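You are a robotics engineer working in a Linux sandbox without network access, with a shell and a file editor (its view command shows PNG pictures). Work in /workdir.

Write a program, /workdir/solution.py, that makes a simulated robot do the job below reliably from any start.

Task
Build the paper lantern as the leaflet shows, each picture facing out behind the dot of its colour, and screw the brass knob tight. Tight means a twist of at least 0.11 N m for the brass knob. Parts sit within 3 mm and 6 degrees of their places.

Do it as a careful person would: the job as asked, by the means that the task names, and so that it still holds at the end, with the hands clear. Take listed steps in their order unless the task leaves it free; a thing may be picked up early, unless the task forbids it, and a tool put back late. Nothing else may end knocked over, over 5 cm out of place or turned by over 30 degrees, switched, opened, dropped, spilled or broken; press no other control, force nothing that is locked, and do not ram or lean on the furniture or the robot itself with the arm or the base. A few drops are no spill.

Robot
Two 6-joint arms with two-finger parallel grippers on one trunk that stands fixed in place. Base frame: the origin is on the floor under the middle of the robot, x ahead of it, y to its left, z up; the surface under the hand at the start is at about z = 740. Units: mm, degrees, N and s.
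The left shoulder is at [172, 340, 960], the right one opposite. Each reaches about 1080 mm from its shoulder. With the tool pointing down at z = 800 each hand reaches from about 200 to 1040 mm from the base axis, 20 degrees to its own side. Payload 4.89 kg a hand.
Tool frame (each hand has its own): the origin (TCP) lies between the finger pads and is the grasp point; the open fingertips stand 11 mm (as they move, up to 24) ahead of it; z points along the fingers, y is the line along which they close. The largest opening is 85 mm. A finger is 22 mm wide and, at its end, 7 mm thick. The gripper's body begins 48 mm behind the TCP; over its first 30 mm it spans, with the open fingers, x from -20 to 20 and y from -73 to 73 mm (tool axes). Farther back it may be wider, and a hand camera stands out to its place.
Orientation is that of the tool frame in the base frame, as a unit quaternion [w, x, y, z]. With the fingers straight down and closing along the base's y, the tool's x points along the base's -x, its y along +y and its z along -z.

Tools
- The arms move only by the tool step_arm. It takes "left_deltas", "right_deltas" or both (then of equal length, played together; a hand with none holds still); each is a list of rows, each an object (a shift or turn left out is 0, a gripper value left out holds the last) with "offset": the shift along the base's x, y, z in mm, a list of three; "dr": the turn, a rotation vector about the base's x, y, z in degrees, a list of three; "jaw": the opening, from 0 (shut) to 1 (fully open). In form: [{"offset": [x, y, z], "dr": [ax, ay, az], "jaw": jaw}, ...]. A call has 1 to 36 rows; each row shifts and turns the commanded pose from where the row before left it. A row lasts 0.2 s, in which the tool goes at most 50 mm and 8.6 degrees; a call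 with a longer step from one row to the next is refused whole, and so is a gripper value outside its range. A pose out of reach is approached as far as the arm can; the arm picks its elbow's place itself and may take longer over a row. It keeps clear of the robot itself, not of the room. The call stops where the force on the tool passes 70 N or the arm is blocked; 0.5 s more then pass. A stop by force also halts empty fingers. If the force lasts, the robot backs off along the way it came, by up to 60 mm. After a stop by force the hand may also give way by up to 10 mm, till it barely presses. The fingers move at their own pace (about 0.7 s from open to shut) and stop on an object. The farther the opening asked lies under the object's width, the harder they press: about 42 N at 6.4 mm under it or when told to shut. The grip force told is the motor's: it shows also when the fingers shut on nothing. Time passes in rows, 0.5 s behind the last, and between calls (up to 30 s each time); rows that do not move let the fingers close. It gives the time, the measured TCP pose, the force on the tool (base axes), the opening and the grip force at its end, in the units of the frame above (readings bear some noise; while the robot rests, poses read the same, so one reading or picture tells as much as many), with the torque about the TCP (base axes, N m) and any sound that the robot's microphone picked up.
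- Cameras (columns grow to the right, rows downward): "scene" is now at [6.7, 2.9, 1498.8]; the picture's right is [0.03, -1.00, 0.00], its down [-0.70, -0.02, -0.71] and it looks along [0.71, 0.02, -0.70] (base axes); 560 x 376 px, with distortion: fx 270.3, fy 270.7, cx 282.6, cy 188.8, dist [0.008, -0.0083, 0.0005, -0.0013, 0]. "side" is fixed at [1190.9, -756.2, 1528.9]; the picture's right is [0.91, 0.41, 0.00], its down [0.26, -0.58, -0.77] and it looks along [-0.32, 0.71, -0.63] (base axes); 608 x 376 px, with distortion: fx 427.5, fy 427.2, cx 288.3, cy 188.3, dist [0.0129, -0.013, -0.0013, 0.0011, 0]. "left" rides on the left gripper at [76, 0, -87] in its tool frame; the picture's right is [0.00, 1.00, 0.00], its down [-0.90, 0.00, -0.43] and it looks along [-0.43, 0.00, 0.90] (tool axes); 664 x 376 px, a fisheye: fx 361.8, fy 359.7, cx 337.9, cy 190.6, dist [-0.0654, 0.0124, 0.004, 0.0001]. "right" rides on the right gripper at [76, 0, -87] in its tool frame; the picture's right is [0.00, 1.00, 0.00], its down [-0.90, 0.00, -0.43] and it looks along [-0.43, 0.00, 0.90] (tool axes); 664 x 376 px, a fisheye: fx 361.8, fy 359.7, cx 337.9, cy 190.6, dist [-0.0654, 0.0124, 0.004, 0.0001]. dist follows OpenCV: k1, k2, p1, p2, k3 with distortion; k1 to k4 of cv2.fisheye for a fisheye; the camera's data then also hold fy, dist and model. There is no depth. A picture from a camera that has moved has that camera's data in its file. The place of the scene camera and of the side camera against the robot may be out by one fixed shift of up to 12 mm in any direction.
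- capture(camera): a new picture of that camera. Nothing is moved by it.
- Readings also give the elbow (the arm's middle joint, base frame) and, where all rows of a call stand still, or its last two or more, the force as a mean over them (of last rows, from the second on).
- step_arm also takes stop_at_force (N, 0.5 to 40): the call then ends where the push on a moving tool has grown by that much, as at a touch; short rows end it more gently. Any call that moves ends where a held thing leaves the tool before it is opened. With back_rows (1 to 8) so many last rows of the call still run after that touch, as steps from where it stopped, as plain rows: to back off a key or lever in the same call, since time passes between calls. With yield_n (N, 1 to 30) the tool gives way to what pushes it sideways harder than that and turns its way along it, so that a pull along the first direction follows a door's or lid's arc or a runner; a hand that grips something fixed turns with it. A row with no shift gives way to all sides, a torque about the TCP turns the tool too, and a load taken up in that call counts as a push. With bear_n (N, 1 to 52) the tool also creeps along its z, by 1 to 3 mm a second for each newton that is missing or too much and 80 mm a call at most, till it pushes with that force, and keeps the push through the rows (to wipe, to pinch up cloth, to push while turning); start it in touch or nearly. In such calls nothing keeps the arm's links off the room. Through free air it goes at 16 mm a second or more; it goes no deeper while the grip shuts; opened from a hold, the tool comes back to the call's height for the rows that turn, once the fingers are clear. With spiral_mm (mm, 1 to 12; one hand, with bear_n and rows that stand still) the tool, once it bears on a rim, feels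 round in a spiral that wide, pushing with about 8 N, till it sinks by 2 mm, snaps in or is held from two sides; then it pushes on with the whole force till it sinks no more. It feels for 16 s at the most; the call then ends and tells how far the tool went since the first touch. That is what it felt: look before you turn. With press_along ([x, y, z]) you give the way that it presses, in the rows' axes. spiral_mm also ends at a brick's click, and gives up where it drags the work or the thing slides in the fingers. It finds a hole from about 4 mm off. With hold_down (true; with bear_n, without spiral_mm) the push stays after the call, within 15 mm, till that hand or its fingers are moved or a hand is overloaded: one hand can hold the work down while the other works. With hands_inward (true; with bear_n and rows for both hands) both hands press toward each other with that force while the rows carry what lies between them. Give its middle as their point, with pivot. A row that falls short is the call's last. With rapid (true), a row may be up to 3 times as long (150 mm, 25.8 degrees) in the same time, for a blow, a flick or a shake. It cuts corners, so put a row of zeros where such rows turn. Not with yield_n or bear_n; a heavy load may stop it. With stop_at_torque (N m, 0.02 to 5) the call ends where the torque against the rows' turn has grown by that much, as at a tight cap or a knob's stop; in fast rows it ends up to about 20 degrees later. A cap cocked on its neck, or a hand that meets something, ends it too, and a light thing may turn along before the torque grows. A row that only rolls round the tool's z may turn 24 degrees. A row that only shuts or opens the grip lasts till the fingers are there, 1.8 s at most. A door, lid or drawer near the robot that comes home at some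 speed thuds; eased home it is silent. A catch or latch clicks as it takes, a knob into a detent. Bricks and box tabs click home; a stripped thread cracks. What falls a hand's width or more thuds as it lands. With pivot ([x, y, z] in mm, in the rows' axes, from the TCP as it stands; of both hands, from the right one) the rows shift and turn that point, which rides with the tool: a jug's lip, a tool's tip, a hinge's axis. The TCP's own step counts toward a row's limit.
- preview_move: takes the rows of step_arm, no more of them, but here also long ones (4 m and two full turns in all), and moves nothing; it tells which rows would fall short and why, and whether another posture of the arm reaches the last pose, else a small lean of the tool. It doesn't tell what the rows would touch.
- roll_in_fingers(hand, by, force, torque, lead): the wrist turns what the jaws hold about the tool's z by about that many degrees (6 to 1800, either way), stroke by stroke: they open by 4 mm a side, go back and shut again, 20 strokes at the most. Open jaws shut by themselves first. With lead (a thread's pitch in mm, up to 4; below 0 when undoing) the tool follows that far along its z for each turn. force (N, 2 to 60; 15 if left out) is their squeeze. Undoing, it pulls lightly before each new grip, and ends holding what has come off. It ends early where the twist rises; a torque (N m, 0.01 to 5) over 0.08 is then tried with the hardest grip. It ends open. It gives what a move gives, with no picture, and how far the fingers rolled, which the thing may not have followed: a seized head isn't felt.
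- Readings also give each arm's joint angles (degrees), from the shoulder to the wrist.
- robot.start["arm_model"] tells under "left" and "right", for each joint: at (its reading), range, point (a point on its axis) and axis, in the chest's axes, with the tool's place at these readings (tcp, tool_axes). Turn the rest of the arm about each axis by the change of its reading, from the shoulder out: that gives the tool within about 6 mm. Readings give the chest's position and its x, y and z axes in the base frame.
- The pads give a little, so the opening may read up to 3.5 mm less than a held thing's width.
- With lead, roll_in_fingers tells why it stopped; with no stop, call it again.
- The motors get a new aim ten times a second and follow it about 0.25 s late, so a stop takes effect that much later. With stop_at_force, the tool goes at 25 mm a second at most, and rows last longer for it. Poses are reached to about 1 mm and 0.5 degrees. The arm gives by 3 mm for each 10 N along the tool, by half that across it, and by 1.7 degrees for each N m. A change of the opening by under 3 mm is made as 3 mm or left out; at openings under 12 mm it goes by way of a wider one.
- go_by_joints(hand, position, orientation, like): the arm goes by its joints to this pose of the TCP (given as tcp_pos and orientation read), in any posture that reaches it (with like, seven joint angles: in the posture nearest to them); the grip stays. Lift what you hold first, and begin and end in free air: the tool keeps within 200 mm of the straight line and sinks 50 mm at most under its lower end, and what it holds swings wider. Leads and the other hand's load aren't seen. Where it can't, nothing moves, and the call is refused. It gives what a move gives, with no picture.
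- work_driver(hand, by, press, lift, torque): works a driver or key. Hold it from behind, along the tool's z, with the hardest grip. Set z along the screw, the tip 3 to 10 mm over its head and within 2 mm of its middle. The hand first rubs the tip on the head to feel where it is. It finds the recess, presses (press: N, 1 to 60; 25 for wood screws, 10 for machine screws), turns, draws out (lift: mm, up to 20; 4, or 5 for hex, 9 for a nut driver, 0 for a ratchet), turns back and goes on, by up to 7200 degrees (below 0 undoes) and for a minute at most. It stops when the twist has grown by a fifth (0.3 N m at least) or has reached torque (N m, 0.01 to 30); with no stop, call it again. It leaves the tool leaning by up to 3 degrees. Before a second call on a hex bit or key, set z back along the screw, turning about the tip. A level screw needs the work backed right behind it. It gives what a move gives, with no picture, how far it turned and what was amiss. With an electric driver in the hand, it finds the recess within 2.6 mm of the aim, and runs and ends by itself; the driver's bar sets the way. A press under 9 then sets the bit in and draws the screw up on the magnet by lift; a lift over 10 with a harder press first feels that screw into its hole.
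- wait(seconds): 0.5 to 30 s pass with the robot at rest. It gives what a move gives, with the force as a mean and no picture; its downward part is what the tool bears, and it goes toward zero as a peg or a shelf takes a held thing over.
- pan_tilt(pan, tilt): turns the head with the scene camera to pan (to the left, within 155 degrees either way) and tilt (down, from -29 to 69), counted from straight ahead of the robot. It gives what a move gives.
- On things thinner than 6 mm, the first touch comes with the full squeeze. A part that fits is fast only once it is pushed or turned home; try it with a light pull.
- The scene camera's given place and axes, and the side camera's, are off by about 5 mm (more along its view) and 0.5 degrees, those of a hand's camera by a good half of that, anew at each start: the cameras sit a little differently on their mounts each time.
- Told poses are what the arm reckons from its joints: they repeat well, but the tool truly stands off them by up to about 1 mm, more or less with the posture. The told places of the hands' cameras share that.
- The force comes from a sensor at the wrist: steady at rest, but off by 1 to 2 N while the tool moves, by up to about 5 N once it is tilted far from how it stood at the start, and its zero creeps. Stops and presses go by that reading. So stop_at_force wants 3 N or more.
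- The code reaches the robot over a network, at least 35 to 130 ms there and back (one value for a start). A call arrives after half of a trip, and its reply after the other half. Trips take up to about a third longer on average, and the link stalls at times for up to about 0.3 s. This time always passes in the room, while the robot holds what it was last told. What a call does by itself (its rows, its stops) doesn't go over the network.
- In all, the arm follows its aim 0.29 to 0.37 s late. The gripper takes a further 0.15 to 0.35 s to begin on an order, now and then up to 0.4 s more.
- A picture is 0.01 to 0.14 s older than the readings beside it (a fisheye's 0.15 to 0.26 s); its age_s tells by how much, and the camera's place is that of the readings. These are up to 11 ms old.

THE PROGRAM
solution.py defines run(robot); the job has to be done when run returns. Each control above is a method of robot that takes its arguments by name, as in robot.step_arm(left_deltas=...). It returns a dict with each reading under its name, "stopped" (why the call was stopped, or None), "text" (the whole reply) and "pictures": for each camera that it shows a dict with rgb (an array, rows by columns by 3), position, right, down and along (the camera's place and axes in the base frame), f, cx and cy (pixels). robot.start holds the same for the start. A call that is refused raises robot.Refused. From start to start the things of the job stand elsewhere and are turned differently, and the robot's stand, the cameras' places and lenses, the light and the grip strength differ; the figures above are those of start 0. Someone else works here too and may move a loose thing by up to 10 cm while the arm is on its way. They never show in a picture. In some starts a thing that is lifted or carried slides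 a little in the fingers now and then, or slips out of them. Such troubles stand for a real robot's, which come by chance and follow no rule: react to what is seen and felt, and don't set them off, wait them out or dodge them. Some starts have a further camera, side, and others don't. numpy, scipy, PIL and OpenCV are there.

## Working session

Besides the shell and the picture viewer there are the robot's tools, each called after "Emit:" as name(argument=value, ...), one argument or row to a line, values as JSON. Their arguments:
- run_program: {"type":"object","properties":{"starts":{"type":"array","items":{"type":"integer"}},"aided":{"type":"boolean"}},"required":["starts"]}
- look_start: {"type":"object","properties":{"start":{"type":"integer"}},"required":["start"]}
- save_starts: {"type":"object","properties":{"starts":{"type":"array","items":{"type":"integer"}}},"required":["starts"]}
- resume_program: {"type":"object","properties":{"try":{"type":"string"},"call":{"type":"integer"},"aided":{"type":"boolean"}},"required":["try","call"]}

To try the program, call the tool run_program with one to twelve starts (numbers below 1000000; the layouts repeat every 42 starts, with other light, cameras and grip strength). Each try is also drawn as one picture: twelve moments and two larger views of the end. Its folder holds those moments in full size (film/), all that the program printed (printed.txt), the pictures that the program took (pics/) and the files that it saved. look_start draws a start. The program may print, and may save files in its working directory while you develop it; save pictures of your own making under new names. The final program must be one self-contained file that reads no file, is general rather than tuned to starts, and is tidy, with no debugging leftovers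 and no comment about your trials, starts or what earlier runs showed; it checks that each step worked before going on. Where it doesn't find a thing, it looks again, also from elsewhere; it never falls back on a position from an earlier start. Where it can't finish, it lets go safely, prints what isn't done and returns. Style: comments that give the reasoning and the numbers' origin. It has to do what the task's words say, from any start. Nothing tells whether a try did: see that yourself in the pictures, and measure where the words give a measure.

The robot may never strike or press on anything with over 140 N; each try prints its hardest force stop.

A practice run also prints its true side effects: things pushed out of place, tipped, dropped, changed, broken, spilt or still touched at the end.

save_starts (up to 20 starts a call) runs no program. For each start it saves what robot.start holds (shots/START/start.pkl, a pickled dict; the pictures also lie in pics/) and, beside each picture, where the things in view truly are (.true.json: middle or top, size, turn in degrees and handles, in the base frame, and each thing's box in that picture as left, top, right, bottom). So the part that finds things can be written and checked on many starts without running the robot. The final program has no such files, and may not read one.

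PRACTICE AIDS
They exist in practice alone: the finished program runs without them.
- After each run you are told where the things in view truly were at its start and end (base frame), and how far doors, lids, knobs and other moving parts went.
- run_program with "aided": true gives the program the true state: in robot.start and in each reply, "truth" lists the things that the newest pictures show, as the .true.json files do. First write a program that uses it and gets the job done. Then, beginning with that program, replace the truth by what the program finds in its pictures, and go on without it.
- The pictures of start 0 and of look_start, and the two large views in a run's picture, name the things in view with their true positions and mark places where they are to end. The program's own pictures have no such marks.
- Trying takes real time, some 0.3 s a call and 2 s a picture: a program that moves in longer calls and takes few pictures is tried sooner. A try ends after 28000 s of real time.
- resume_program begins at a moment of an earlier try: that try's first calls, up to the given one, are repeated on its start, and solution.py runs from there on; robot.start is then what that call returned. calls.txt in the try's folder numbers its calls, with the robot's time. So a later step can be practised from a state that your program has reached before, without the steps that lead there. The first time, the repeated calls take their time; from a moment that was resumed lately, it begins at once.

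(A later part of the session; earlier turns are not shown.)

Emit:
run_program(
  starts=[1104,1127,1129,1132,1122,1124,1125,1126],
  aided=true,
)

```text
start 1104: the program ran to its end; ended at 1002 s after 425 calls; force stops 0; side effects: none; picture: runs/030_start1104/film.png
truly, at the start (base frame, mm): battery candle middle [669.0, 198.0, 765.0], turned 26.0 degrees; frosted glass chimney middle [1014.0, 144.0, 773.0], turned -89.0 degrees; grooved post middle [928.0, 393.0, 812.0], turned 115.0 degrees; grooved post middle [883.0, 371.0, 812.0], turned 25.0 degrees; grooved post middle [838.0, 350.0, 812.0], turned -65.0 degrees; grooved post middle [793.0, 328.0, 812.0], turned 25.0 degrees; yellow ginkgo panel middle [955.0, -391.0, 800.0], turned 66.0 degrees; red maple panel middle [674.0, -420.0, 800.0], turned 83.0 degrees; green bamboo panel middle [912.0, -490.0, 800.0], turned 66.0 degrees; purple violet panel middle [688.0, -313.0, 800.0], turned 83.0 degrees; top frame middle [1052.0, -129.0, 745.0], turned 165.0 degrees; lantern lid middle [539.0, 273.0, 757.0], turned 19.0 degrees; brass knob middle [653.0, -43.0, 751.0], turned -90.0 degrees; leaflet middle [510.0, -121.0, 873.0], turned 87.0 degrees; panel holder middle [681.0, -367.0, 754.0], turned 83.0 degrees; iron lantern base middle [850.0, -50.0, 753.0], turned 90.0 degrees
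truly, at the end (base frame, mm): battery candle middle [849.0, -50.0, 784.0], turned 7.0 degrees; frosted glass chimney middle [850.0, -51.0, 791.0], turned -89.0 degrees; grooved post middle [898.0, -98.0, 812.0], turned 90.0 degrees; grooved post middle [802.0, -98.0, 812.0], turned 0.0 degrees; grooved post middle [802.0, -2.0, 812.0], turned -90.0 degrees; grooved post middle [898.0, -2.0, 812.0], turned 180.0 degrees; yellow ginkgo panel middle [898.0, -51.0, 812.0], turned 89.0 degrees; red maple panel middle [850.0, -2.0, 812.0], turned 180.0 degrees; green bamboo panel middle [802.0, -50.0, 812.0], turned -91.0 degrees; purple violet panel middle [849.0, -99.0, 812.0], turned 0.0 degrees; top frame middle [850.0, -50.0, 873.0], turned 179.0 degrees; lantern lid middle [850.0, -50.0, 889.0], turned -2.0 degrees; brass knob middle [850.0, -50.0, 914.0], turned -113.0 degrees
The lantern is built and its knob is tight.
calls 425 clock 1002 real 1264 cpu 76

start 1127: the program ran to its end; ended at 1254 s after 572 calls; force stops 0; side effects: none; picture: runs/030_start1127/film.png
truly, at the start (base frame, mm): battery candle middle [1044.0, -96.0, 765.0], turned -14.0 degrees; frosted glass chimney middle [650.0, 390.0, 773.0], turned -78.0 degrees; grooved post middle [1010.0, 432.0, 812.0], turned 102.0 degrees; grooved post middle [961.0, 421.0, 812.0], turned 12.0 degrees; grooved post middle [912.0, 410.0, 812.0], turned -78.0 degrees; grooved post middle [863.0, 400.0, 812.0], turned 12.0 degrees; yellow ginkgo panel middle [852.0, -415.0, 800.0], turned 114.0 degrees; red maple panel middle [719.0, -437.0, 800.0], turned 95.0 degrees; green bamboo panel middle [896.0, -514.0, 800.0], turned 114.0 degrees; purple violet panel middle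 [711.0, -329.0, 800.0], turned 95.0 degrees; top frame middle [946.0, -257.0, 745.0], turned 92.0 degrees; lantern lid middle [815.0, 221.0, 757.0], turned -100.0 degrees; brass knob middle [842.0, 102.0, 751.0], turned -164.0 degrees; leaflet middle [559.0, -102.0, 873.0], turned 93.0 degrees; panel holder middle [715.0, -383.0, 754.0], turned 95.0 degrees; panel holder middle [874.0, -465.0, 754.0], turned 114.0 degrees
truly, at the end (base frame, mm): battery candle middle [900.0, -51.0, 783.0], turned 20.0 degrees; frosted glass chimney middle [900.0, -50.0, 791.0], turned -118.0 degrees; grooved post middle [948.0, -98.0, 812.0], turned 90.0 degrees; grooved post middle [852.0, -2.0, 812.0], turned -90.0 degrees; grooved post middle [948.0, -2.0, 812.0], turned 180.0 degrees; grooved post middle [852.0, -98.0, 812.0], turned 0.0 degrees; yellow ginkgo panel middle [948.0, -51.0, 812.0], turned 89.0 degrees; red maple panel middle [900.0, -2.0, 812.0], turned 179.0 degrees; green bamboo panel middle [852.0, -49.0, 812.0], turned -91.0 degrees; purple violet panel middle [900.0, -98.0, 812.0], turned -1.0 degrees; top frame middle [900.0, -50.0, 874.0], turned 89.0 degrees; lantern lid middle [900.0, -50.0, 890.0], turned -92.0 degrees; brass knob middle [900.0, -50.0, 914.0], turned 131.0 degrees
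Trying again: the knob has left the fingers.
The lantern is built and its knob is tight.
calls 572 clock 1254 real 1687 cpu 64

start 1129: the program ran to its end; ended at 936 s after 404 calls; force stops 0; side effects: none; picture: runs/030_start1129/film.png
truly, at the start (base frame, mm): battery candle middle [710.0, 310.0, 765.0], turned 31.0 degrees; frosted glass chimney middle [955.0, 239.0, 773.0], turned 24.0 degrees; grooved post middle [903.0, 535.0, 812.0], turned 112.0 degrees; grooved post middle [856.0, 516.0, 812.0], turned 22.0 degrees; grooved post middle [810.0, 498.0, 812.0], turned -68.0 degrees; grooved post middle [764.0, 479.0, 812.0], turned 22.0 degrees; yellow ginkgo panel middle [678.0, -302.0, 800.0], turned 95.0 degrees; red maple panel middle [568.0, -250.0, 800.0], turned 111.0 degrees; green bamboo panel middle [688.0, -409.0, 800.0], turned 95.0 degrees; purple violet panel middle [529.0, -150.0, 800.0], turned 111.0 degrees; top frame middle [702.0, -118.0, 745.0], turned 180.0 degrees; lantern lid middle [965.0, 86.0, 757.0], turned -160.0 degrees; brass knob middle [811.0, 166.0, 751.0], turned 52.0 degrees; panel holder middle [549.0, -200.0, 754.0], turned 111.0 degrees; leaflet middle [454.0, 153.0, 873.0], turned 86.0 degrees; post holder middle [833.0, 507.0, 749.0], turned 112.0 degrees
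truly, at the end (base frame, mm): battery candle middle [799.0, 50.0, 784.0], turned 11.0 degrees; frosted glass chimney middle [800.0, 49.0, 791.0], turned 4.0 degrees; grooved post middle [848.0, 2.0, 812.0], turned 90.0 degrees; grooved post middle [752.0, 98.0, 812.0], turned -91.0 degrees; grooved post middle [848.0, 98.0, 812.0], turned 179.0 degrees; grooved post middle [752.0, 2.0, 812.0], turned 0.0 degrees; yellow ginkgo panel middle [848.0, 49.0, 812.0], turned 89.0 degrees; red maple panel middle [801.0, 98.0, 812.0], turned 180.0 degrees; green bamboo panel middle [752.0, 50.0, 812.0], turned -91.0 degrees; purple violet panel middle [799.0, 2.0, 812.0], turned -1.0 degrees; top frame middle [800.0, 50.0, 874.0], turned 179.0 degrees; lantern lid middle [800.0, 50.0, 890.0], turned -92.0 degrees; brass knob middle [800.0, 50.0, 914.0], turned -152.0 degrees; leaflet middle [454.0, 153.0, 873.0], turned 86.0 degrees
The lantern is built and its knob is tight.
calls 404 clock 936 real 1185 cpu 52

start 1132: the program ran to its end; ended at 1219 s after 524 calls; force stops 0; side effects: none; picture: runs/030_start1132/film.png
truly, at the start (base frame, mm): battery candle middle [740.0, 109.0, 765.0], turned -44.0 degrees; frosted glass chimney middle [840.0, 123.0, 773.0], turned 56.0 degrees; grooved post middle [985.0, 320.0, 812.0], turned 84.0 degrees; grooved post middle [936.0, 325.0, 812.0], turned -6.0 degrees; grooved post middle [886.0, 330.0, 812.0], turned -96.0 degrees; grooved post middle [836.0, 335.0, 812.0], turned -6.0 degrees; yellow ginkgo panel middle [844.0, -467.0, 800.0], turned 109.0 degrees; red maple panel middle [711.0, -436.0, 800.0], turned 79.0 degrees; green bamboo panel middle [879.0, -569.0, 800.0], turned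 109.0 degrees; purple violet panel middle [732.0, -330.0, 800.0], turned 79.0 degrees; top frame middle [1065.0, -238.0, 745.0], turned 4.0 degrees; lantern lid middle [649.0, 219.0, 757.0], turned -94.0 degrees; brass knob middle [758.0, -93.0, 751.0], turned -39.0 degrees; panel holder middle [721.0, -383.0, 754.0], turned 79.0 degrees; leaflet middle [531.0, -86.0, 873.0], turned 91.0 degrees; panel holder middle [862.0, -518.0, 754.0], turned 109.0 degrees
truly, at the end (base frame, mm): battery candle middle [899.0, -100.0, 783.0], turned -62.0 degrees; frosted glass chimney middle [901.0, -100.0, 791.0], turned 35.0 degrees; grooved post middle [948.0, -148.0, 812.0], turned 89.0 degrees; grooved post middle [852.0, -52.0, 812.0], turned -91.0 degrees; grooved post middle [948.0, -52.0, 812.0], turned 180.0 degrees; grooved post middle [852.0, -148.0, 812.0], turned 0.0 degrees; yellow ginkgo panel middle [948.0, -101.0, 812.0], turned 89.0 degrees; red maple panel middle [901.0, -52.0, 812.0], turned 179.0 degrees; green bamboo panel middle [852.0, -100.0, 812.0], turned -91.0 degrees; purple violet panel middle [899.0, -148.0, 812.0], turned -1.0 degrees; top frame middle [900.0, -100.0, 874.0], turned -1.0 degrees; lantern lid middle [900.0, -100.0, 890.0], turned 178.0 degrees; brass knob middle [900.0, -100.0, 914.0], turned 120.0 degrees
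Trying again: the candle is not where it was.
Trying again: the yellow panel is not where it was.
The lantern is built and its knob is tight.
calls 524 clock 1219 real 1612 cpu 80

start 1122: the program ran to its end; ended at 903 s after 396 calls; force stops 0; side effects: none; picture: runs/030_start1122/film.png
truly, at the start (base frame, mm): battery candle middle [602.0, 161.0, 765.0], turned -124.0 degrees; frosted glass chimney middle [834.0, 287.0, 773.0], turned -9.0 degrees; grooved post middle [923.0, 363.0, 812.0], turned 70.0 degrees; grooved post middle [876.0, 380.0, 812.0], turned -20.0 degrees; grooved post middle [829.0, 398.0, 812.0], turned -110.0 degrees; grooved post middle [783.0, 415.0, 812.0], turned -20.0 degrees; yellow ginkgo panel middle [696.0, -297.0, 800.0], turned 92.0 degrees; red maple panel middle [609.0, -345.0, 800.0], turned 105.0 degrees; green bamboo panel middle [699.0, -405.0, 800.0], turned 92.0 degrees; purple violet panel middle [581.0, -241.0, 800.0], turned 105.0 degrees; top frame middle [1004.0, -271.0, 745.0], turned -91.0 degrees; lantern lid middle [800.0, 576.0, 757.0], turned 3.0 degrees; brass knob middle [847.0, 170.0, 751.0], turned -21.0 degrees; panel holder middle [595.0, -293.0, 754.0], turned 105.0 degrees; leaflet middle [446.0, 87.0, 873.0], turned 93.0 degrees; post holder middle [853.0, 389.0, 749.0], turned 70.0 degrees
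truly, at the end (base frame, mm): battery candle middle [799.0, -1.0, 784.0], turned -144.0 degrees; frosted glass chimney middle [800.0, -1.0, 791.0], turned -49.0 degrees; grooved post middle [848.0, -48.0, 812.0], turned 90.0 degrees; grooved post middle [752.0, 48.0, 812.0], turned -90.0 degrees; grooved post middle [848.0, 48.0, 812.0], turned 180.0 degrees; grooved post middle [752.0, -48.0, 812.0], turned 0.0 degrees; yellow ginkgo panel middle [848.0, -1.0, 812.0], turned 90.0 degrees; red maple panel middle [801.0, 48.0, 812.0], turned 179.0 degrees; green bamboo panel middle [752.0, 0.0, 812.0], turned -91.0 degrees; purple violet panel middle [799.0, -48.0, 812.0], turned -1.0 degrees; top frame middle [800.0, 0.0, 874.0], turned -91.0 degrees; lantern lid middle [800.0, 0.0, 889.0], turned -92.0 degrees; brass knob middle [800.0, 0.0, 914.0], turned 128.0 degrees
The lantern is built and its knob is tight.
calls 396 clock 903 real 1164 cpu 46

start 1124: the program ran to its end; ended at 1090 s after 532 calls; force stops 0; side effects: none; picture: runs/030_start1124/film.png
truly, at the start (base frame, mm): battery candle middle [924.0, 205.0, 765.0], turned 174.0 degrees; frosted glass chimney middle [681.0, 235.0, 773.0], turned 159.0 degrees; grooved post middle [884.0, 403.0, 812.0], turned 104.0 degrees; grooved post middle [836.0, 391.0, 812.0], turned 14.0 degrees; grooved post middle [787.0, 378.0, 812.0], turned -76.0 degrees; grooved post middle [739.0, 366.0, 812.0], turned 14.0 degrees; yellow ginkgo panel middle [846.0, -366.0, 800.0], turned 103.0 degrees; red maple panel middle [708.0, -239.0, 800.0], turned 86.0 degrees; green bamboo panel middle [870.0, -472.0, 800.0], turned 103.0 degrees; purple violet panel middle [715.0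, -131.0, 800.0], turned 86.0 degrees; top frame middle [863.0, -202.0, 745.0], turned 91.0 degrees; lantern lid middle [699.0, 125.0, 757.0], turned -121.0 degrees; brass knob middle [915.0, 109.0, 751.0], turned 87.0 degrees; panel holder middle [711.0, -185.0, 754.0], turned 86.0 degrees; leaflet middle [503.0, 5.0, 873.0], turned 85.0 degrees; panel holder middle [858.0, -419.0, 754.0], turned 103.0 degrees
truly, at the end (base frame, mm): battery candle middle [849.0, 0.0, 784.0], turned 153.0 degrees; frosted glass chimney middle [851.0, -1.0, 791.0], turned 153.0 degrees; grooved post middle [898.0, -48.0, 812.0], turned 89.0 degrees; grooved post middle [802.0, 48.0, 812.0], turned -91.0 degrees; grooved post middle [898.0, 48.0, 812.0], turned 180.0 degrees; grooved post middle [802.0, -48.0, 812.0], turned 0.0 degrees; yellow ginkgo panel middle [898.0, -1.0, 812.0], turned 89.0 degrees; red maple panel middle [851.0, 48.0, 812.0], turned 179.0 degrees; green bamboo panel middle [802.0, 1.0, 812.0], turned -91.0 degrees; purple violet panel middle [850.0, -48.0, 812.0], turned -1.0 degrees; top frame middle [850.0, 0.0, 874.0], turned 89.0 degrees; lantern lid middle [850.0, 0.0, 889.0], turned 178.0 degrees; brass knob middle [850.0, 0.0, 914.0], turned 128.0 degrees
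Trying again: the chimney has left the fingers.
Trying again: the chimney has left the fingers.
The lantern is built and its knob is tight.
calls 532 clock 1090 real 1441 cpu 54

start 1125: the program ran to its end; ended at 908 s after 399 calls; force stops 0; side effects: none; picture: runs/030_start1125/film.png
truly, at the start (base frame, mm): battery candle middle [677.0, -190.0, 765.0], turned 159.0 degrees; frosted glass chimney middle [651.0, 198.0, 773.0], turned 34.0 degrees; grooved post middle [881.0, 338.0, 812.0], turned 71.0 degrees; grooved post middle [834.0, 354.0, 812.0], turned -19.0 degrees; grooved post middle [787.0, 371.0, 812.0], turned -109.0 degrees; grooved post middle [740.0, 387.0, 812.0], turned -19.0 degrees; yellow ginkgo panel middle [719.0, -326.0, 800.0], turned 84.0 degrees; red maple panel middle [588.0, -415.0, 800.0], turned 77.0 degrees; green bamboo panel middle [708.0, -434.0, 800.0], turned 84.0 degrees; purple violet panel middle [613.0, -309.0, 800.0], turned 77.0 degrees; top frame middle [886.0, -231.0, 745.0], turned -43.0 degrees; lantern lid middle [796.0, 215.0, 757.0], turned -38.0 degrees; brass knob middle [881.0, 71.0, 751.0], turned 133.0 degrees; panel holder middle [714.0, -380.0, 754.0], turned 84.0 degrees; panel holder middle [601.0, -362.0, 754.0], turned 77.0 degrees; post holder middle [810.0, 362.0, 749.0], turned 71.0 degrees
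truly, at the end (base frame, mm): battery candle middle [799.0, -51.0, 784.0], turned 179.0 degrees; frosted glass chimney middle [801.0, -50.0, 791.0], turned 14.0 degrees; grooved post middle [848.0, -98.0, 812.0], turned 90.0 degrees; grooved post middle [752.0, -98.0, 812.0], turned -1.0 degrees; grooved post middle [848.0, -2.0, 812.0], turned 180.0 degrees; grooved post middle [752.0, -2.0, 812.0], turned -90.0 degrees; yellow ginkgo panel middle [848.0, -51.0, 812.0], turned 90.0 degrees; red maple panel middle [801.0, -2.0, 812.0], turned 179.0 degrees; green bamboo panel middle [752.0, -50.0, 812.0], turned -91.0 degrees; purple violet panel middle [799.0, -98.0, 812.0], turned -1.0 degrees; top frame middle [800.0, -50.0, 874.0], turned -1.0 degrees; lantern lid middle [800.0, -50.0, 890.0], turned -2.0 degrees; brass knob middle [800.0, -50.0, 914.0], turned -152.0 degrees; leaflet middle [435.0, -144.0, 873.0], turned 89.0 degrees
The lantern is built and its knob is tight.
calls 399 clock 908 real 1115 cpu 49

start 1126: the program ran to its end; ended at 918 s after 397 calls; force stops 0; side effects: none; picture: runs/030_start1126/film.png
truly, at the start (base frame, mm): battery candle middle [888.0, 285.0, 765.0], turned 170.0 degrees; frosted glass chimney middle [815.0, 140.0, 773.0], turned 32.0 degrees; grooved post middle [711.0, 395.0, 812.0], turned 123.0 degrees; grooved post middle [669.0, 368.0, 812.0], turned 33.0 degrees; grooved post middle [627.0, 341.0, 812.0], turned -57.0 degrees; grooved post middle [585.0, 314.0, 812.0], turned 33.0 degrees; yellow ginkgo panel middle [783.0, -415.0, 800.0], turned 64.0 degrees; red maple panel middle [548.0, -351.0, 800.0], turned 94.0 degrees; green bamboo panel middle [735.0, -511.0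, 800.0], turned 64.0 degrees; purple violet panel middle [540.0, -243.0, 800.0], turned 94.0 degrees; top frame middle [891.0, -203.0, 745.0], turned -75.0 degrees; lantern lid middle [537.0, 13.0, 757.0], turned -35.0 degrees; brass knob middle [671.0, 58.0, 751.0], turned -153.0 degrees; panel holder middle [544.0, -297.0, 754.0], turned 94.0 degrees; post holder middle [648.0, 354.0, 749.0], turned 123.0 degrees; iron lantern base middle [700.0, -100.0, 753.0], turned 90.0 degrees
truly, at the end (base frame, mm): battery candle middle [700.0, -100.0, 784.0], turned 150.0 degrees; frosted glass chimney middle [701.0, -100.0, 791.0], turned 13.0 degrees; grooved post middle [748.0, -148.0, 812.0], turned 90.0 degrees; grooved post middle [652.0, -52.0, 812.0], turned -90.0 degrees; grooved post middle [748.0, -52.0, 812.0], turned 180.0 degrees; grooved post middle [652.0, -148.0, 812.0], turned 0.0 degrees; yellow ginkgo panel middle [748.0, -101.0, 812.0], turned 90.0 degrees; red maple panel middle [701.0, -52.0, 812.0], turned 180.0 degrees; green bamboo panel middle [652.0, -100.0, 812.0], turned -90.0 degrees; purple violet panel middle [700.0, -148.0, 812.0], turned 0.0 degrees; top frame middle [700.0, -100.0, 874.0], turned -91.0 degrees; lantern lid middle [700.0, -100.0, 889.0], turned -2.0 degrees; brass knob middle [700.0, -100.0, 914.0], turned 167.0 degrees; leaflet middle [304.0, -174.0, 873.0], turned 102.0 degrees
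Trying again: the chimney is not where it was.
The lantern is built and its knob is tight.
calls 397 clock 918 real 1141 cpu 51
```

```bash
cd /workdir/runs; grep -v 'tip err' 030_start1124/log.txt | sed -e 's/T\[[-0-9., ]*\] //' -e 's/_deltas//' | awk '/choose chimney/{p=1} /choose post/{p=0} p' | cut -c1-170 | head -70
```

```text
== choose chimney [681.6 234.8 740. ]  left lean 5 cost 0.8 SEAT 1.0s
#99 t=219  left=11 rows -> [680.4, 234.8, 862.4] F[0.4, -0.1, 0.4] gap 79.2/0.0  
#100 capture left
   confirm chimney (-0.3 0.7 0.0|0.0 0.0 0.0) sup 0.92 T[frosted d[0.2 0.4 0. ] yaw 159.0/0 tilt 0/0.0]
#101 t=220  left=3 rows -> [680.5, 235.8, 860.2] F[0.1, 0.1, 0.4] gap 79.2/0.2  
#102 t=223  left=13 rows stop_at_force=6.0 -> [681.4, 235.7, 802.0] F[0.2, 0.1, 0.5] gap 79.2/0.0  
#103 capture left
   confirm chimney (-0.2 0.2 0.0|0.0 0.0 0.0) sup 0.92 T[frosted d[-0.   0.7  0. ] yaw 159.0/0 tilt 0/0.0]
#104 t=225  left=3 rows -> [680.1, 235.4, 799.9] F[0.3, 0.0, 0.7] gap 79.2/0.1  
#105 t=226  left=1 rows -> [680.1, 235.4, 799.9] F[0.5, 0.4, 0.7] gap 54.9/21.5  
#106 t=229  left=14 rows stop_at_force=20 -> [679.7, 235.6, 839.8] F[0.2, -0.2, 0.0] gap 50.1/0.0 stopped in row 9 (left hand): the held thing left the tool 
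#107 t=230  left=1 rows -> [679.7, 235.6, 839.9] F[0.3, -0.3, -0.1] gap 79.2/0.1  
#108 t=232  left=7 rows -> [679.7, 235.4, 896.6] F[0.3, 0.4, 0.2] gap 79.2/0.0  
== SEARCH chimney [680.4 235.4 740. ]
#109 t=234  left=5 rows -> [601.0, 263.7, 949.8] F[0.4, 0.2, 0.2] gap 85.2/0.2  
#110 capture left
#111 t=238  left=11 rows -> [676.1, 263.3, 963.8] F[0.3, 0.1, 0.0] gap 85.2/0.0  
#112 capture left
   find chimney [683.5 231.2 740. ] 0 score 0.56 0.5s
   find chimney [718.3 241.6 767.5] -121 score 0.08 0.3s
   found CHIMNEY [683.5 231.2 740. ] T[frosted d[0.5 0.2 0. ] yaw 155.0/0 tilt 0/0.0]
== choose chimney [683.5 231.2 740. ]  left lean 5 cost 0.8 SEAT 1.0s
#113 t=242  left=11 rows -> [683.1, 230.7, 862.3] F[0.3, 0.4, 0.7] gap 79.2/0.1  
#114 capture left
   confirm chimney (-0.1 0.5 0.0|0.0 0.0 0.0) sup 0.93 T[frosted d[0.4 0.6 0. ] yaw 155.0/0 tilt 0/0.0]
#115 t=244  left=3 rows -> [683.2, 231.8, 860.2] F[0.4, -0.2, 0.4] gap 79.2/0.1  
#116 t=247  left=13 rows stop_at_force=6.0 -> [682.8, 231.8, 802.1] F[0.4, -0.2, 0.7] gap 79.2/0.0  
#117 capture left
   confirm chimney (-0.2 0.1 0.0|0.0 0.0 0.0) sup 0.92 T[frosted d[0.2 0.7 0. ] yaw 155.0/0 tilt 0/0.0]
#118 t=248  left=3 rows -> [682.8, 231.8, 799.0] F[0.2, 0.1, 0.7] gap 79.2/0.1  
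#119 t=250  left=1 rows -> [683.0, 231.9, 800.1] F[0.5, 0.6, 3.0] gap 54.9/21.2  
#120 t=252  left=14 rows stop_at_force=20 -> [682.3, 231.8, 835.3] F[0.4, -0.2, -0.2] gap 46.0/0.1 stopped in row 8 (left hand): the held thing left the tool 
#121 t=253  left=1 rows -> [682.4, 231.9, 835.2] F[0.3, 0.0, 0.0] gap 78.8/0.1  
#122 t=255  left=7 rows -> [682.2, 231.9, 892.9] F[0.5, 0.1, -0.3] gap 78.8/0.1  
== SEARCH chimney [683.  231.8 740. ]
#123 t=258  left=5 rows -> [604.1, 260.1, 949.4] F[0.6, -0.1, 0.5] gap 84.8/0.0  
#124 capture left
#125 t=262  left=15 rows -> [585.0, 324.4, 932.6] F[0.3, -0.2, 0.5] gap 84.8/0.0  
#126 capture left
   find chimney [683.6 231.6 740. ] 0 score 0.40 0.5s
   find chimney [714.5 243.6 767.5] -120 score 0.10 0.4s
   found CHIMNEY [683.6 231.6 740. ] T[frosted d[ 0.6 -0.4  0. ] yaw 153.0/0 tilt 0/0.0]
== choose chimney [683.6 231.6 740. ]  left lean 5 cost 0.8 SEAT 1.0s
#127 t=268  left=16 rows -> [683.1, 231.6, 862.2] F[0.1, 0.4, 0.0] gap 78.8/0.0  
#128 capture left
   confirm chimney (-0.2 0.6 0.0|0.0 0.0 0.0) sup 0.93 T[frosted d[0.3 0.3 0. ] yaw 153.0/0 tilt 0/0.0]
#129 t=269  left=3 rows -> [683.0, 231.6, 860.2] F[0.2, 0.3, 0.6] gap 78.8/0.0  
#130 t=273  left=13 rows stop_at_force=6.0 -> [682.8, 232.9, 802.8] F[0.4, 0.2, 0.6] gap 78.8/0.0  
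#131 capture left
   confirm chimney (-0.1 0.3 0.0|0.0 0.0 0.0) sup 0.92 T[frosted d[0.3 0.5 0. ] yaw 153.0/0 tilt 0/0.0]
#132 t=274  left=3 rows -> [682.8, 232.8, 799.4] F[0.3, 0.1, 0.6] gap 78.8/0.1  
#133 t=276  left=1 rows -> [682.8, 232.7, 799.5] F[0.3, 0.1, 0.4] gap 54.3/21.1  
#134 t=280  left=14 rows stop_at_force=20 -> [682.5, 232.8, 861.8] F[0.3, -0.2, -1.1] gap 54.3/21.2  
#135 t=284  left=17 rows -> [850.1, -0.3, 861.5] F[0.4, 0.1, -0.4] gap 54.3/21.5  
#136 capture left
   lantern (0.1 -0.8 0.4|-0.0 -0.0 0.1) sup 0.79
   grip chimney (0.3 0.2 -0.1|-0.5 -0.1 0.0) sup 0.96 0.96 T[frosted d[-0.1  0.4  0.4] yaw 153.0/0 tilt 1/0.6]
#137 t=286  left=8 rows stop_at_force=4.0 -> [849.2, -0.3, 829.1] F[0.3, -0.4, -0.4] gap 54.3/21.5  
#138 t=288  left=4 rows stop_at_force=4.0 -> [850.5, -0.3, 826.9] F[0.2, 0.3, -0.4] gap 54.3/22.0  
#139 t=291  left=12 rows stop_at_force=4.0 -> [848.8, 0.2, 818.1] F[0.9, -0.1, 2.0] gap 54.3/21.7  
#140 t=292  left=6 rows stop_at_force=6.0 -> [849.9, -0.6, 817.8] F[0.1, 0.0, 1.6] gap 54.3/22.0 stopped in row 6 (left hand): TOUCH 
#141 t=294  left=6 rows stop_at_force=6.0 -> [849.9, -0.5, 817.8] F[0.0, 0.0, 1.2] gap 54.3/21.4 stopped in row 5 (left hand): TOUCH 
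#142 t=295  left=1 rows -> [849.9, -0.5, 817.8] F[0.0, 0.3, 0.1] gap 78.8/0.2  
#143 t=297  left=6 rows -> [849.7, -0.2, 862.4] F[0.0, 0.0, -0.1] gap 78.8/0.0  
#144 capture left
   lantern (-0.1 -0.6 0.3|-0.0 -0.0 0.1) sup 0.83
   follow chimney True moved (0.5 -0.6 0.7|-0.1 -0.1 -0.1) off (0.5 -0.6 0.7|-0.1 -0.1 -0.1) sup 0.96 0.96 T[frosted d[0.1 0.3 0.2] yaw 153.0/-0 tilt 0/0.2]
#145 t=299  left=1 rows -> [849.8, -0.2, 862.3] F[0.1, -0.1, -0.1] gap 78.8/0.1  
CHECKPOINT 145
```

```bash
cd /workdir/runs; for s in 1127 1132; do grep -E '^==|!!|found|raked|CHECK|left the tool' 030_start$s/log.txt | cut -c1-150 | paste -sd' ' | sed -e 's/CHECKPOINT/\n@/g' | cut -c1-420; done
```

```text
@ 54 == choose frame [ 947.2 -257.7  740. ] later right lean 5 cost 1.6 SEAT 0.3s 
@ 55 == choose lid [815.3 220.8 740. ] later left lean 20 cost 2.4 SEAT 0.2s 
@ 56 == choose knob [850.7 114.9 754.9] later left lean -68 cost 4.7 SEAT 0.2s 
@ 57 == choose candle [1046.1  -95.9  740. ]  None 7.6s == RAKE candle [1046.1  -95.9  740. ] == SEARCH candle [1018.6 -143.5  740. ]    found CANDLE [1014.9 -145.4  740. ] T[battery d[-0.1 -0.4  0. ] yaw -20.0/0 tilt 0/0.0]    raked [1014.9 -145.4  740. ] T[battery d[-0.1 -0.4  0. ] yaw -20.0/0 tilt 0/0.0] == choose candle [1014.9 -145.4  740. ]  right lean 30 cost 4.1 SEAT 0.4s 
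@ 104 == choose chimney [649.9 390.4 740. ]  left lean 15 cost 1.6 SEAT 0.8s 
@ 122 == choose post [1009.6  431.6  747. ]  left lean 20 cost 1.2 [851.9 -98.3 747. ] 0.4s == choose post [851.9 -98.3 747. ]  right lean 15 cost 0.7 SEAT 0.1s 
@ 157 == choose post [911.3 411.3 747. ]  left lean 25 cost 3.2 SEAT 0.1s 
@ 176 == choose post [862.5 399.9 747. ]  left lean 20 cost 1.0 SEAT 0.1s 
@ 194 == choose post [960.5 421.6 747. ]  left lean 10 cost 1.1 SEAT 0.1s 
@ 212 == choose green panel [ 896.7 -514.2  746. ]  right lean 15 cost 1.1 SEAT 0.1s 
@ 234 == choose purple panel [ 710.8 -329.7  746. ]  right lean 15 cost 1.1 SEAT 0.1s 
@ 253 == choose red panel [ 719.  -437.8  746. ]  right lean 20 cost 1.1 SEAT 0.1s 
@ 273 == choose yellow panel [ 851.1 -414.6  746. ]  right lean 15 cost 1.1 [ 895.3 -513.1  746. ] 2.7s == choose yellow panel [ 895.3 -513.1  746. ]  right lean 50 cost 11.7 SEAT 1.8s 
@ 309 == choose frame [ 947.2 -257.7  740. ]  right lean 5 cost 1.6 SEAT 0.2s 
@ 326 == choose lid [815.3 220.8 740. ]  left lean 20 cost 2.4 SEAT 0.1s 
@ 344 == choose knob [850.7 114.9 754.9]  left lean -68 cost 4.7 SEAT 0.2s #352 t=787  left_deltas=15 rows stop_at_force=20 -> [838.9, 99.4, 832.7] F[1.7, -0.2, -0.8] T[0.11, 0.18, 0.15] gap 16.7/0.2 stopped in row 15 (left h == SEARCH knob [834.8 114.7 754.9]    found LYING_KNOB [902.4 219.  754.9] T[brass d[-0.5  0.2  0.2] yaw -175.0/47 tilt 103/103.0] == choose knob [902.4 219.  754.9]  left lean -68 cost 3.9 SEAT
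@ 382

@ 55 == choose frame [1065.3 -239.2  740. ] later None 8.5s == RAKE frame [1065.3 -239.2  740. ] == SEARCH frame [1037.8 -286.8  740. ]    found FRAME [1054.8 -276.9  740. ] T[top d[-0.2  0.1  0.2] yaw 7.0/7 tilt 0/0.0]    raked [1054.8 -276.9  740. ] T[top d[-0.2  0.1  0.2] yaw 7.0/7 tilt 0/0.0] == choose frame [1054.8 -276.9  740. ] later right lean 35 cost 6.9 SEAT 2.0s 
@ 82 == choose lid [648.9 219.  740. ] later right lean 5 cost 1.5 SEAT 0.2s 
@ 83 == choose knob [741.  -93.1 754.9] later left lean -77 cost 2.5 [666.1 400.  754.9] 3.7s == choose knob [666.1 400.  754.9] later left lean -68 cost 4.1 SEAT 0.1s 
@ 100 == choose candle [740.  108.3 740. ]  right lean 5 cost 0.9 SEAT 0.8s    !! confirm Lost the candle is not where it was == SEARCH candle [740.  108.3 740. ]    found CANDLE [685.3 120.  740. ] T[battery d[ 0.3 -1.   0. ] yaw -41.0/0 tilt 0/0.0] == choose candle [685.3 120.  740. ]  right lean 5 cost 1.1 SEAT 1.1s 
@ 133 == choose chimney [840.3 122.5 740. ]  right lean 15 cost 1.5 SEAT 0.9s 
@ 152 == choose post [985.7 319.8 747. ]  left lean 15 cost 0.8 [851.9 -52.6 747. ] 0.4s == choose post [851.9 -52.6 747. ]  right lean 15 cost 0.7 SEAT 0.1s 
@ 188 == choose post [885.5 330.9 747. ]  left lean 35 cost 3.9 SEAT 0.1s 
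@ 207 == choose post [835.3 333.8 747. ]  left lean 25 cost 1.8 SEAT 0.1s 
@ 225 == choose post [935.3 325.1 747. ]  left lean 15 cost 1.0 SEAT 0.1s 
@ 243 == choose green panel [ 878.9 -569.5  746. ]  right lean 15 cost 1.2 SEAT 0.1s 
@ 264 == choose purple panel [ 731.5 -331.2  746. ]  right lean 15 cost 1.0 SEAT 0.1s 
@ 284 == choose red panel [ 710.6 -436.4  746. ]  right lean 15 cost 1.0 SEAT 0.1s 
@ 304 == choose yellow panel [ 844.3 -468.3  746. ]  right lean 15 cost 1.0 [ 879.4 -569.5  746. ] 2.7s == choose yellow panel [ 879.4 -569.5  746. ]  right lean 50 cost 7.0 SEAT 0.7s    !! confirm Lost the yellow panel is not where it was == SEARCH yellow panel [ 880.9 -567.8  746. ]    found PANEL [ 879.1 -569.   746. ] T[yellow d[-0.8 -0.9 -0.2] yaw -71.0/-71 tilt 1/0.1] == choose yellow panel [ 879.1 -569.   746.
@ 351 == choose frame [1054.8 -276.9  740. ]  right lean 35 cost 6.7 SEAT 2.0s 
@ 368 == choose lid [648.9 219.  740. ]  right lean 5 cost 1.5 SEAT 0.2s 
@ 385 == choose knob [666.1 400.  754.9]  left lean -68 cost 4.2 SEAT 0.1s 
@ 408
```

```bash
cd /workdir; ls; ls dev dev/src; wc dev/src/*; cat dev/main.py; cat dev/cfg.json
```

```text
dev
pics
runs
shots
solution.py
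start0
dev:
__pycache__
bases.json
bases.py
cal.py
caps.py
cfg.json
collect.py
devtools.py
dims.py
drops.sh
ed.py
exp_common.py
hooks.py
kin0.py
lib.py
main.py
mom.py
mont.py
p_drop.py
pr.sh
py
rect1.py
show.py
src
sv.py
t_class.py
t_ends.py
t_fallen.py
t_find.py
t_grip.py
t_kin.py
t_plan.py
t_reach.py
tab.py
top0.py
top1.py
v.py
vdev.py
zm.py

dev/src:
10_geometry.py
20_arm.py
30_vision.py
40_shapes.py
50_bench.py
60_grips.py
70_survey.py
75_watch.py
80_moves.py
85_knob.py
89_job.py
    87    278   2147 dev/src/10_geometry.py
   189   1315   9131 dev/src/20_arm.py
   314   2128  16726 dev/src/30_vision.py
   246   1784  13562 dev/src/40_shapes.py
   219   1238  10176 dev/src/50_bench.py
   168   1348   9525 dev/src/60_grips.py
   220   1581  11984 dev/src/70_survey.py
   156   1071   8163 dev/src/75_watch.py
   235   1514  12021 dev/src/80_moves.py
    95    626   4692 dev/src/85_knob.py
    72    476   3977 dev/src/89_job.py
  2001  13359 102104 total
"""Development driver: the real sources, plus logging, checkpoints and comparison with the truth."""
import sys,glob,pickle,time,os,traceback,json
sys.path.insert(0,'/workdir/dev')
for _f in sorted(glob.glob('/workdir/dev/src/[1-8]*.py')): exec(compile(open(_f).read(),_f,'exec'))
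from devtools import Logged
np.set_printoptions(precision=1,suppress=True,linewidth=170)
exec(open('/workdir/dev/hooks.py').read())
{"checkpoints":true}
```

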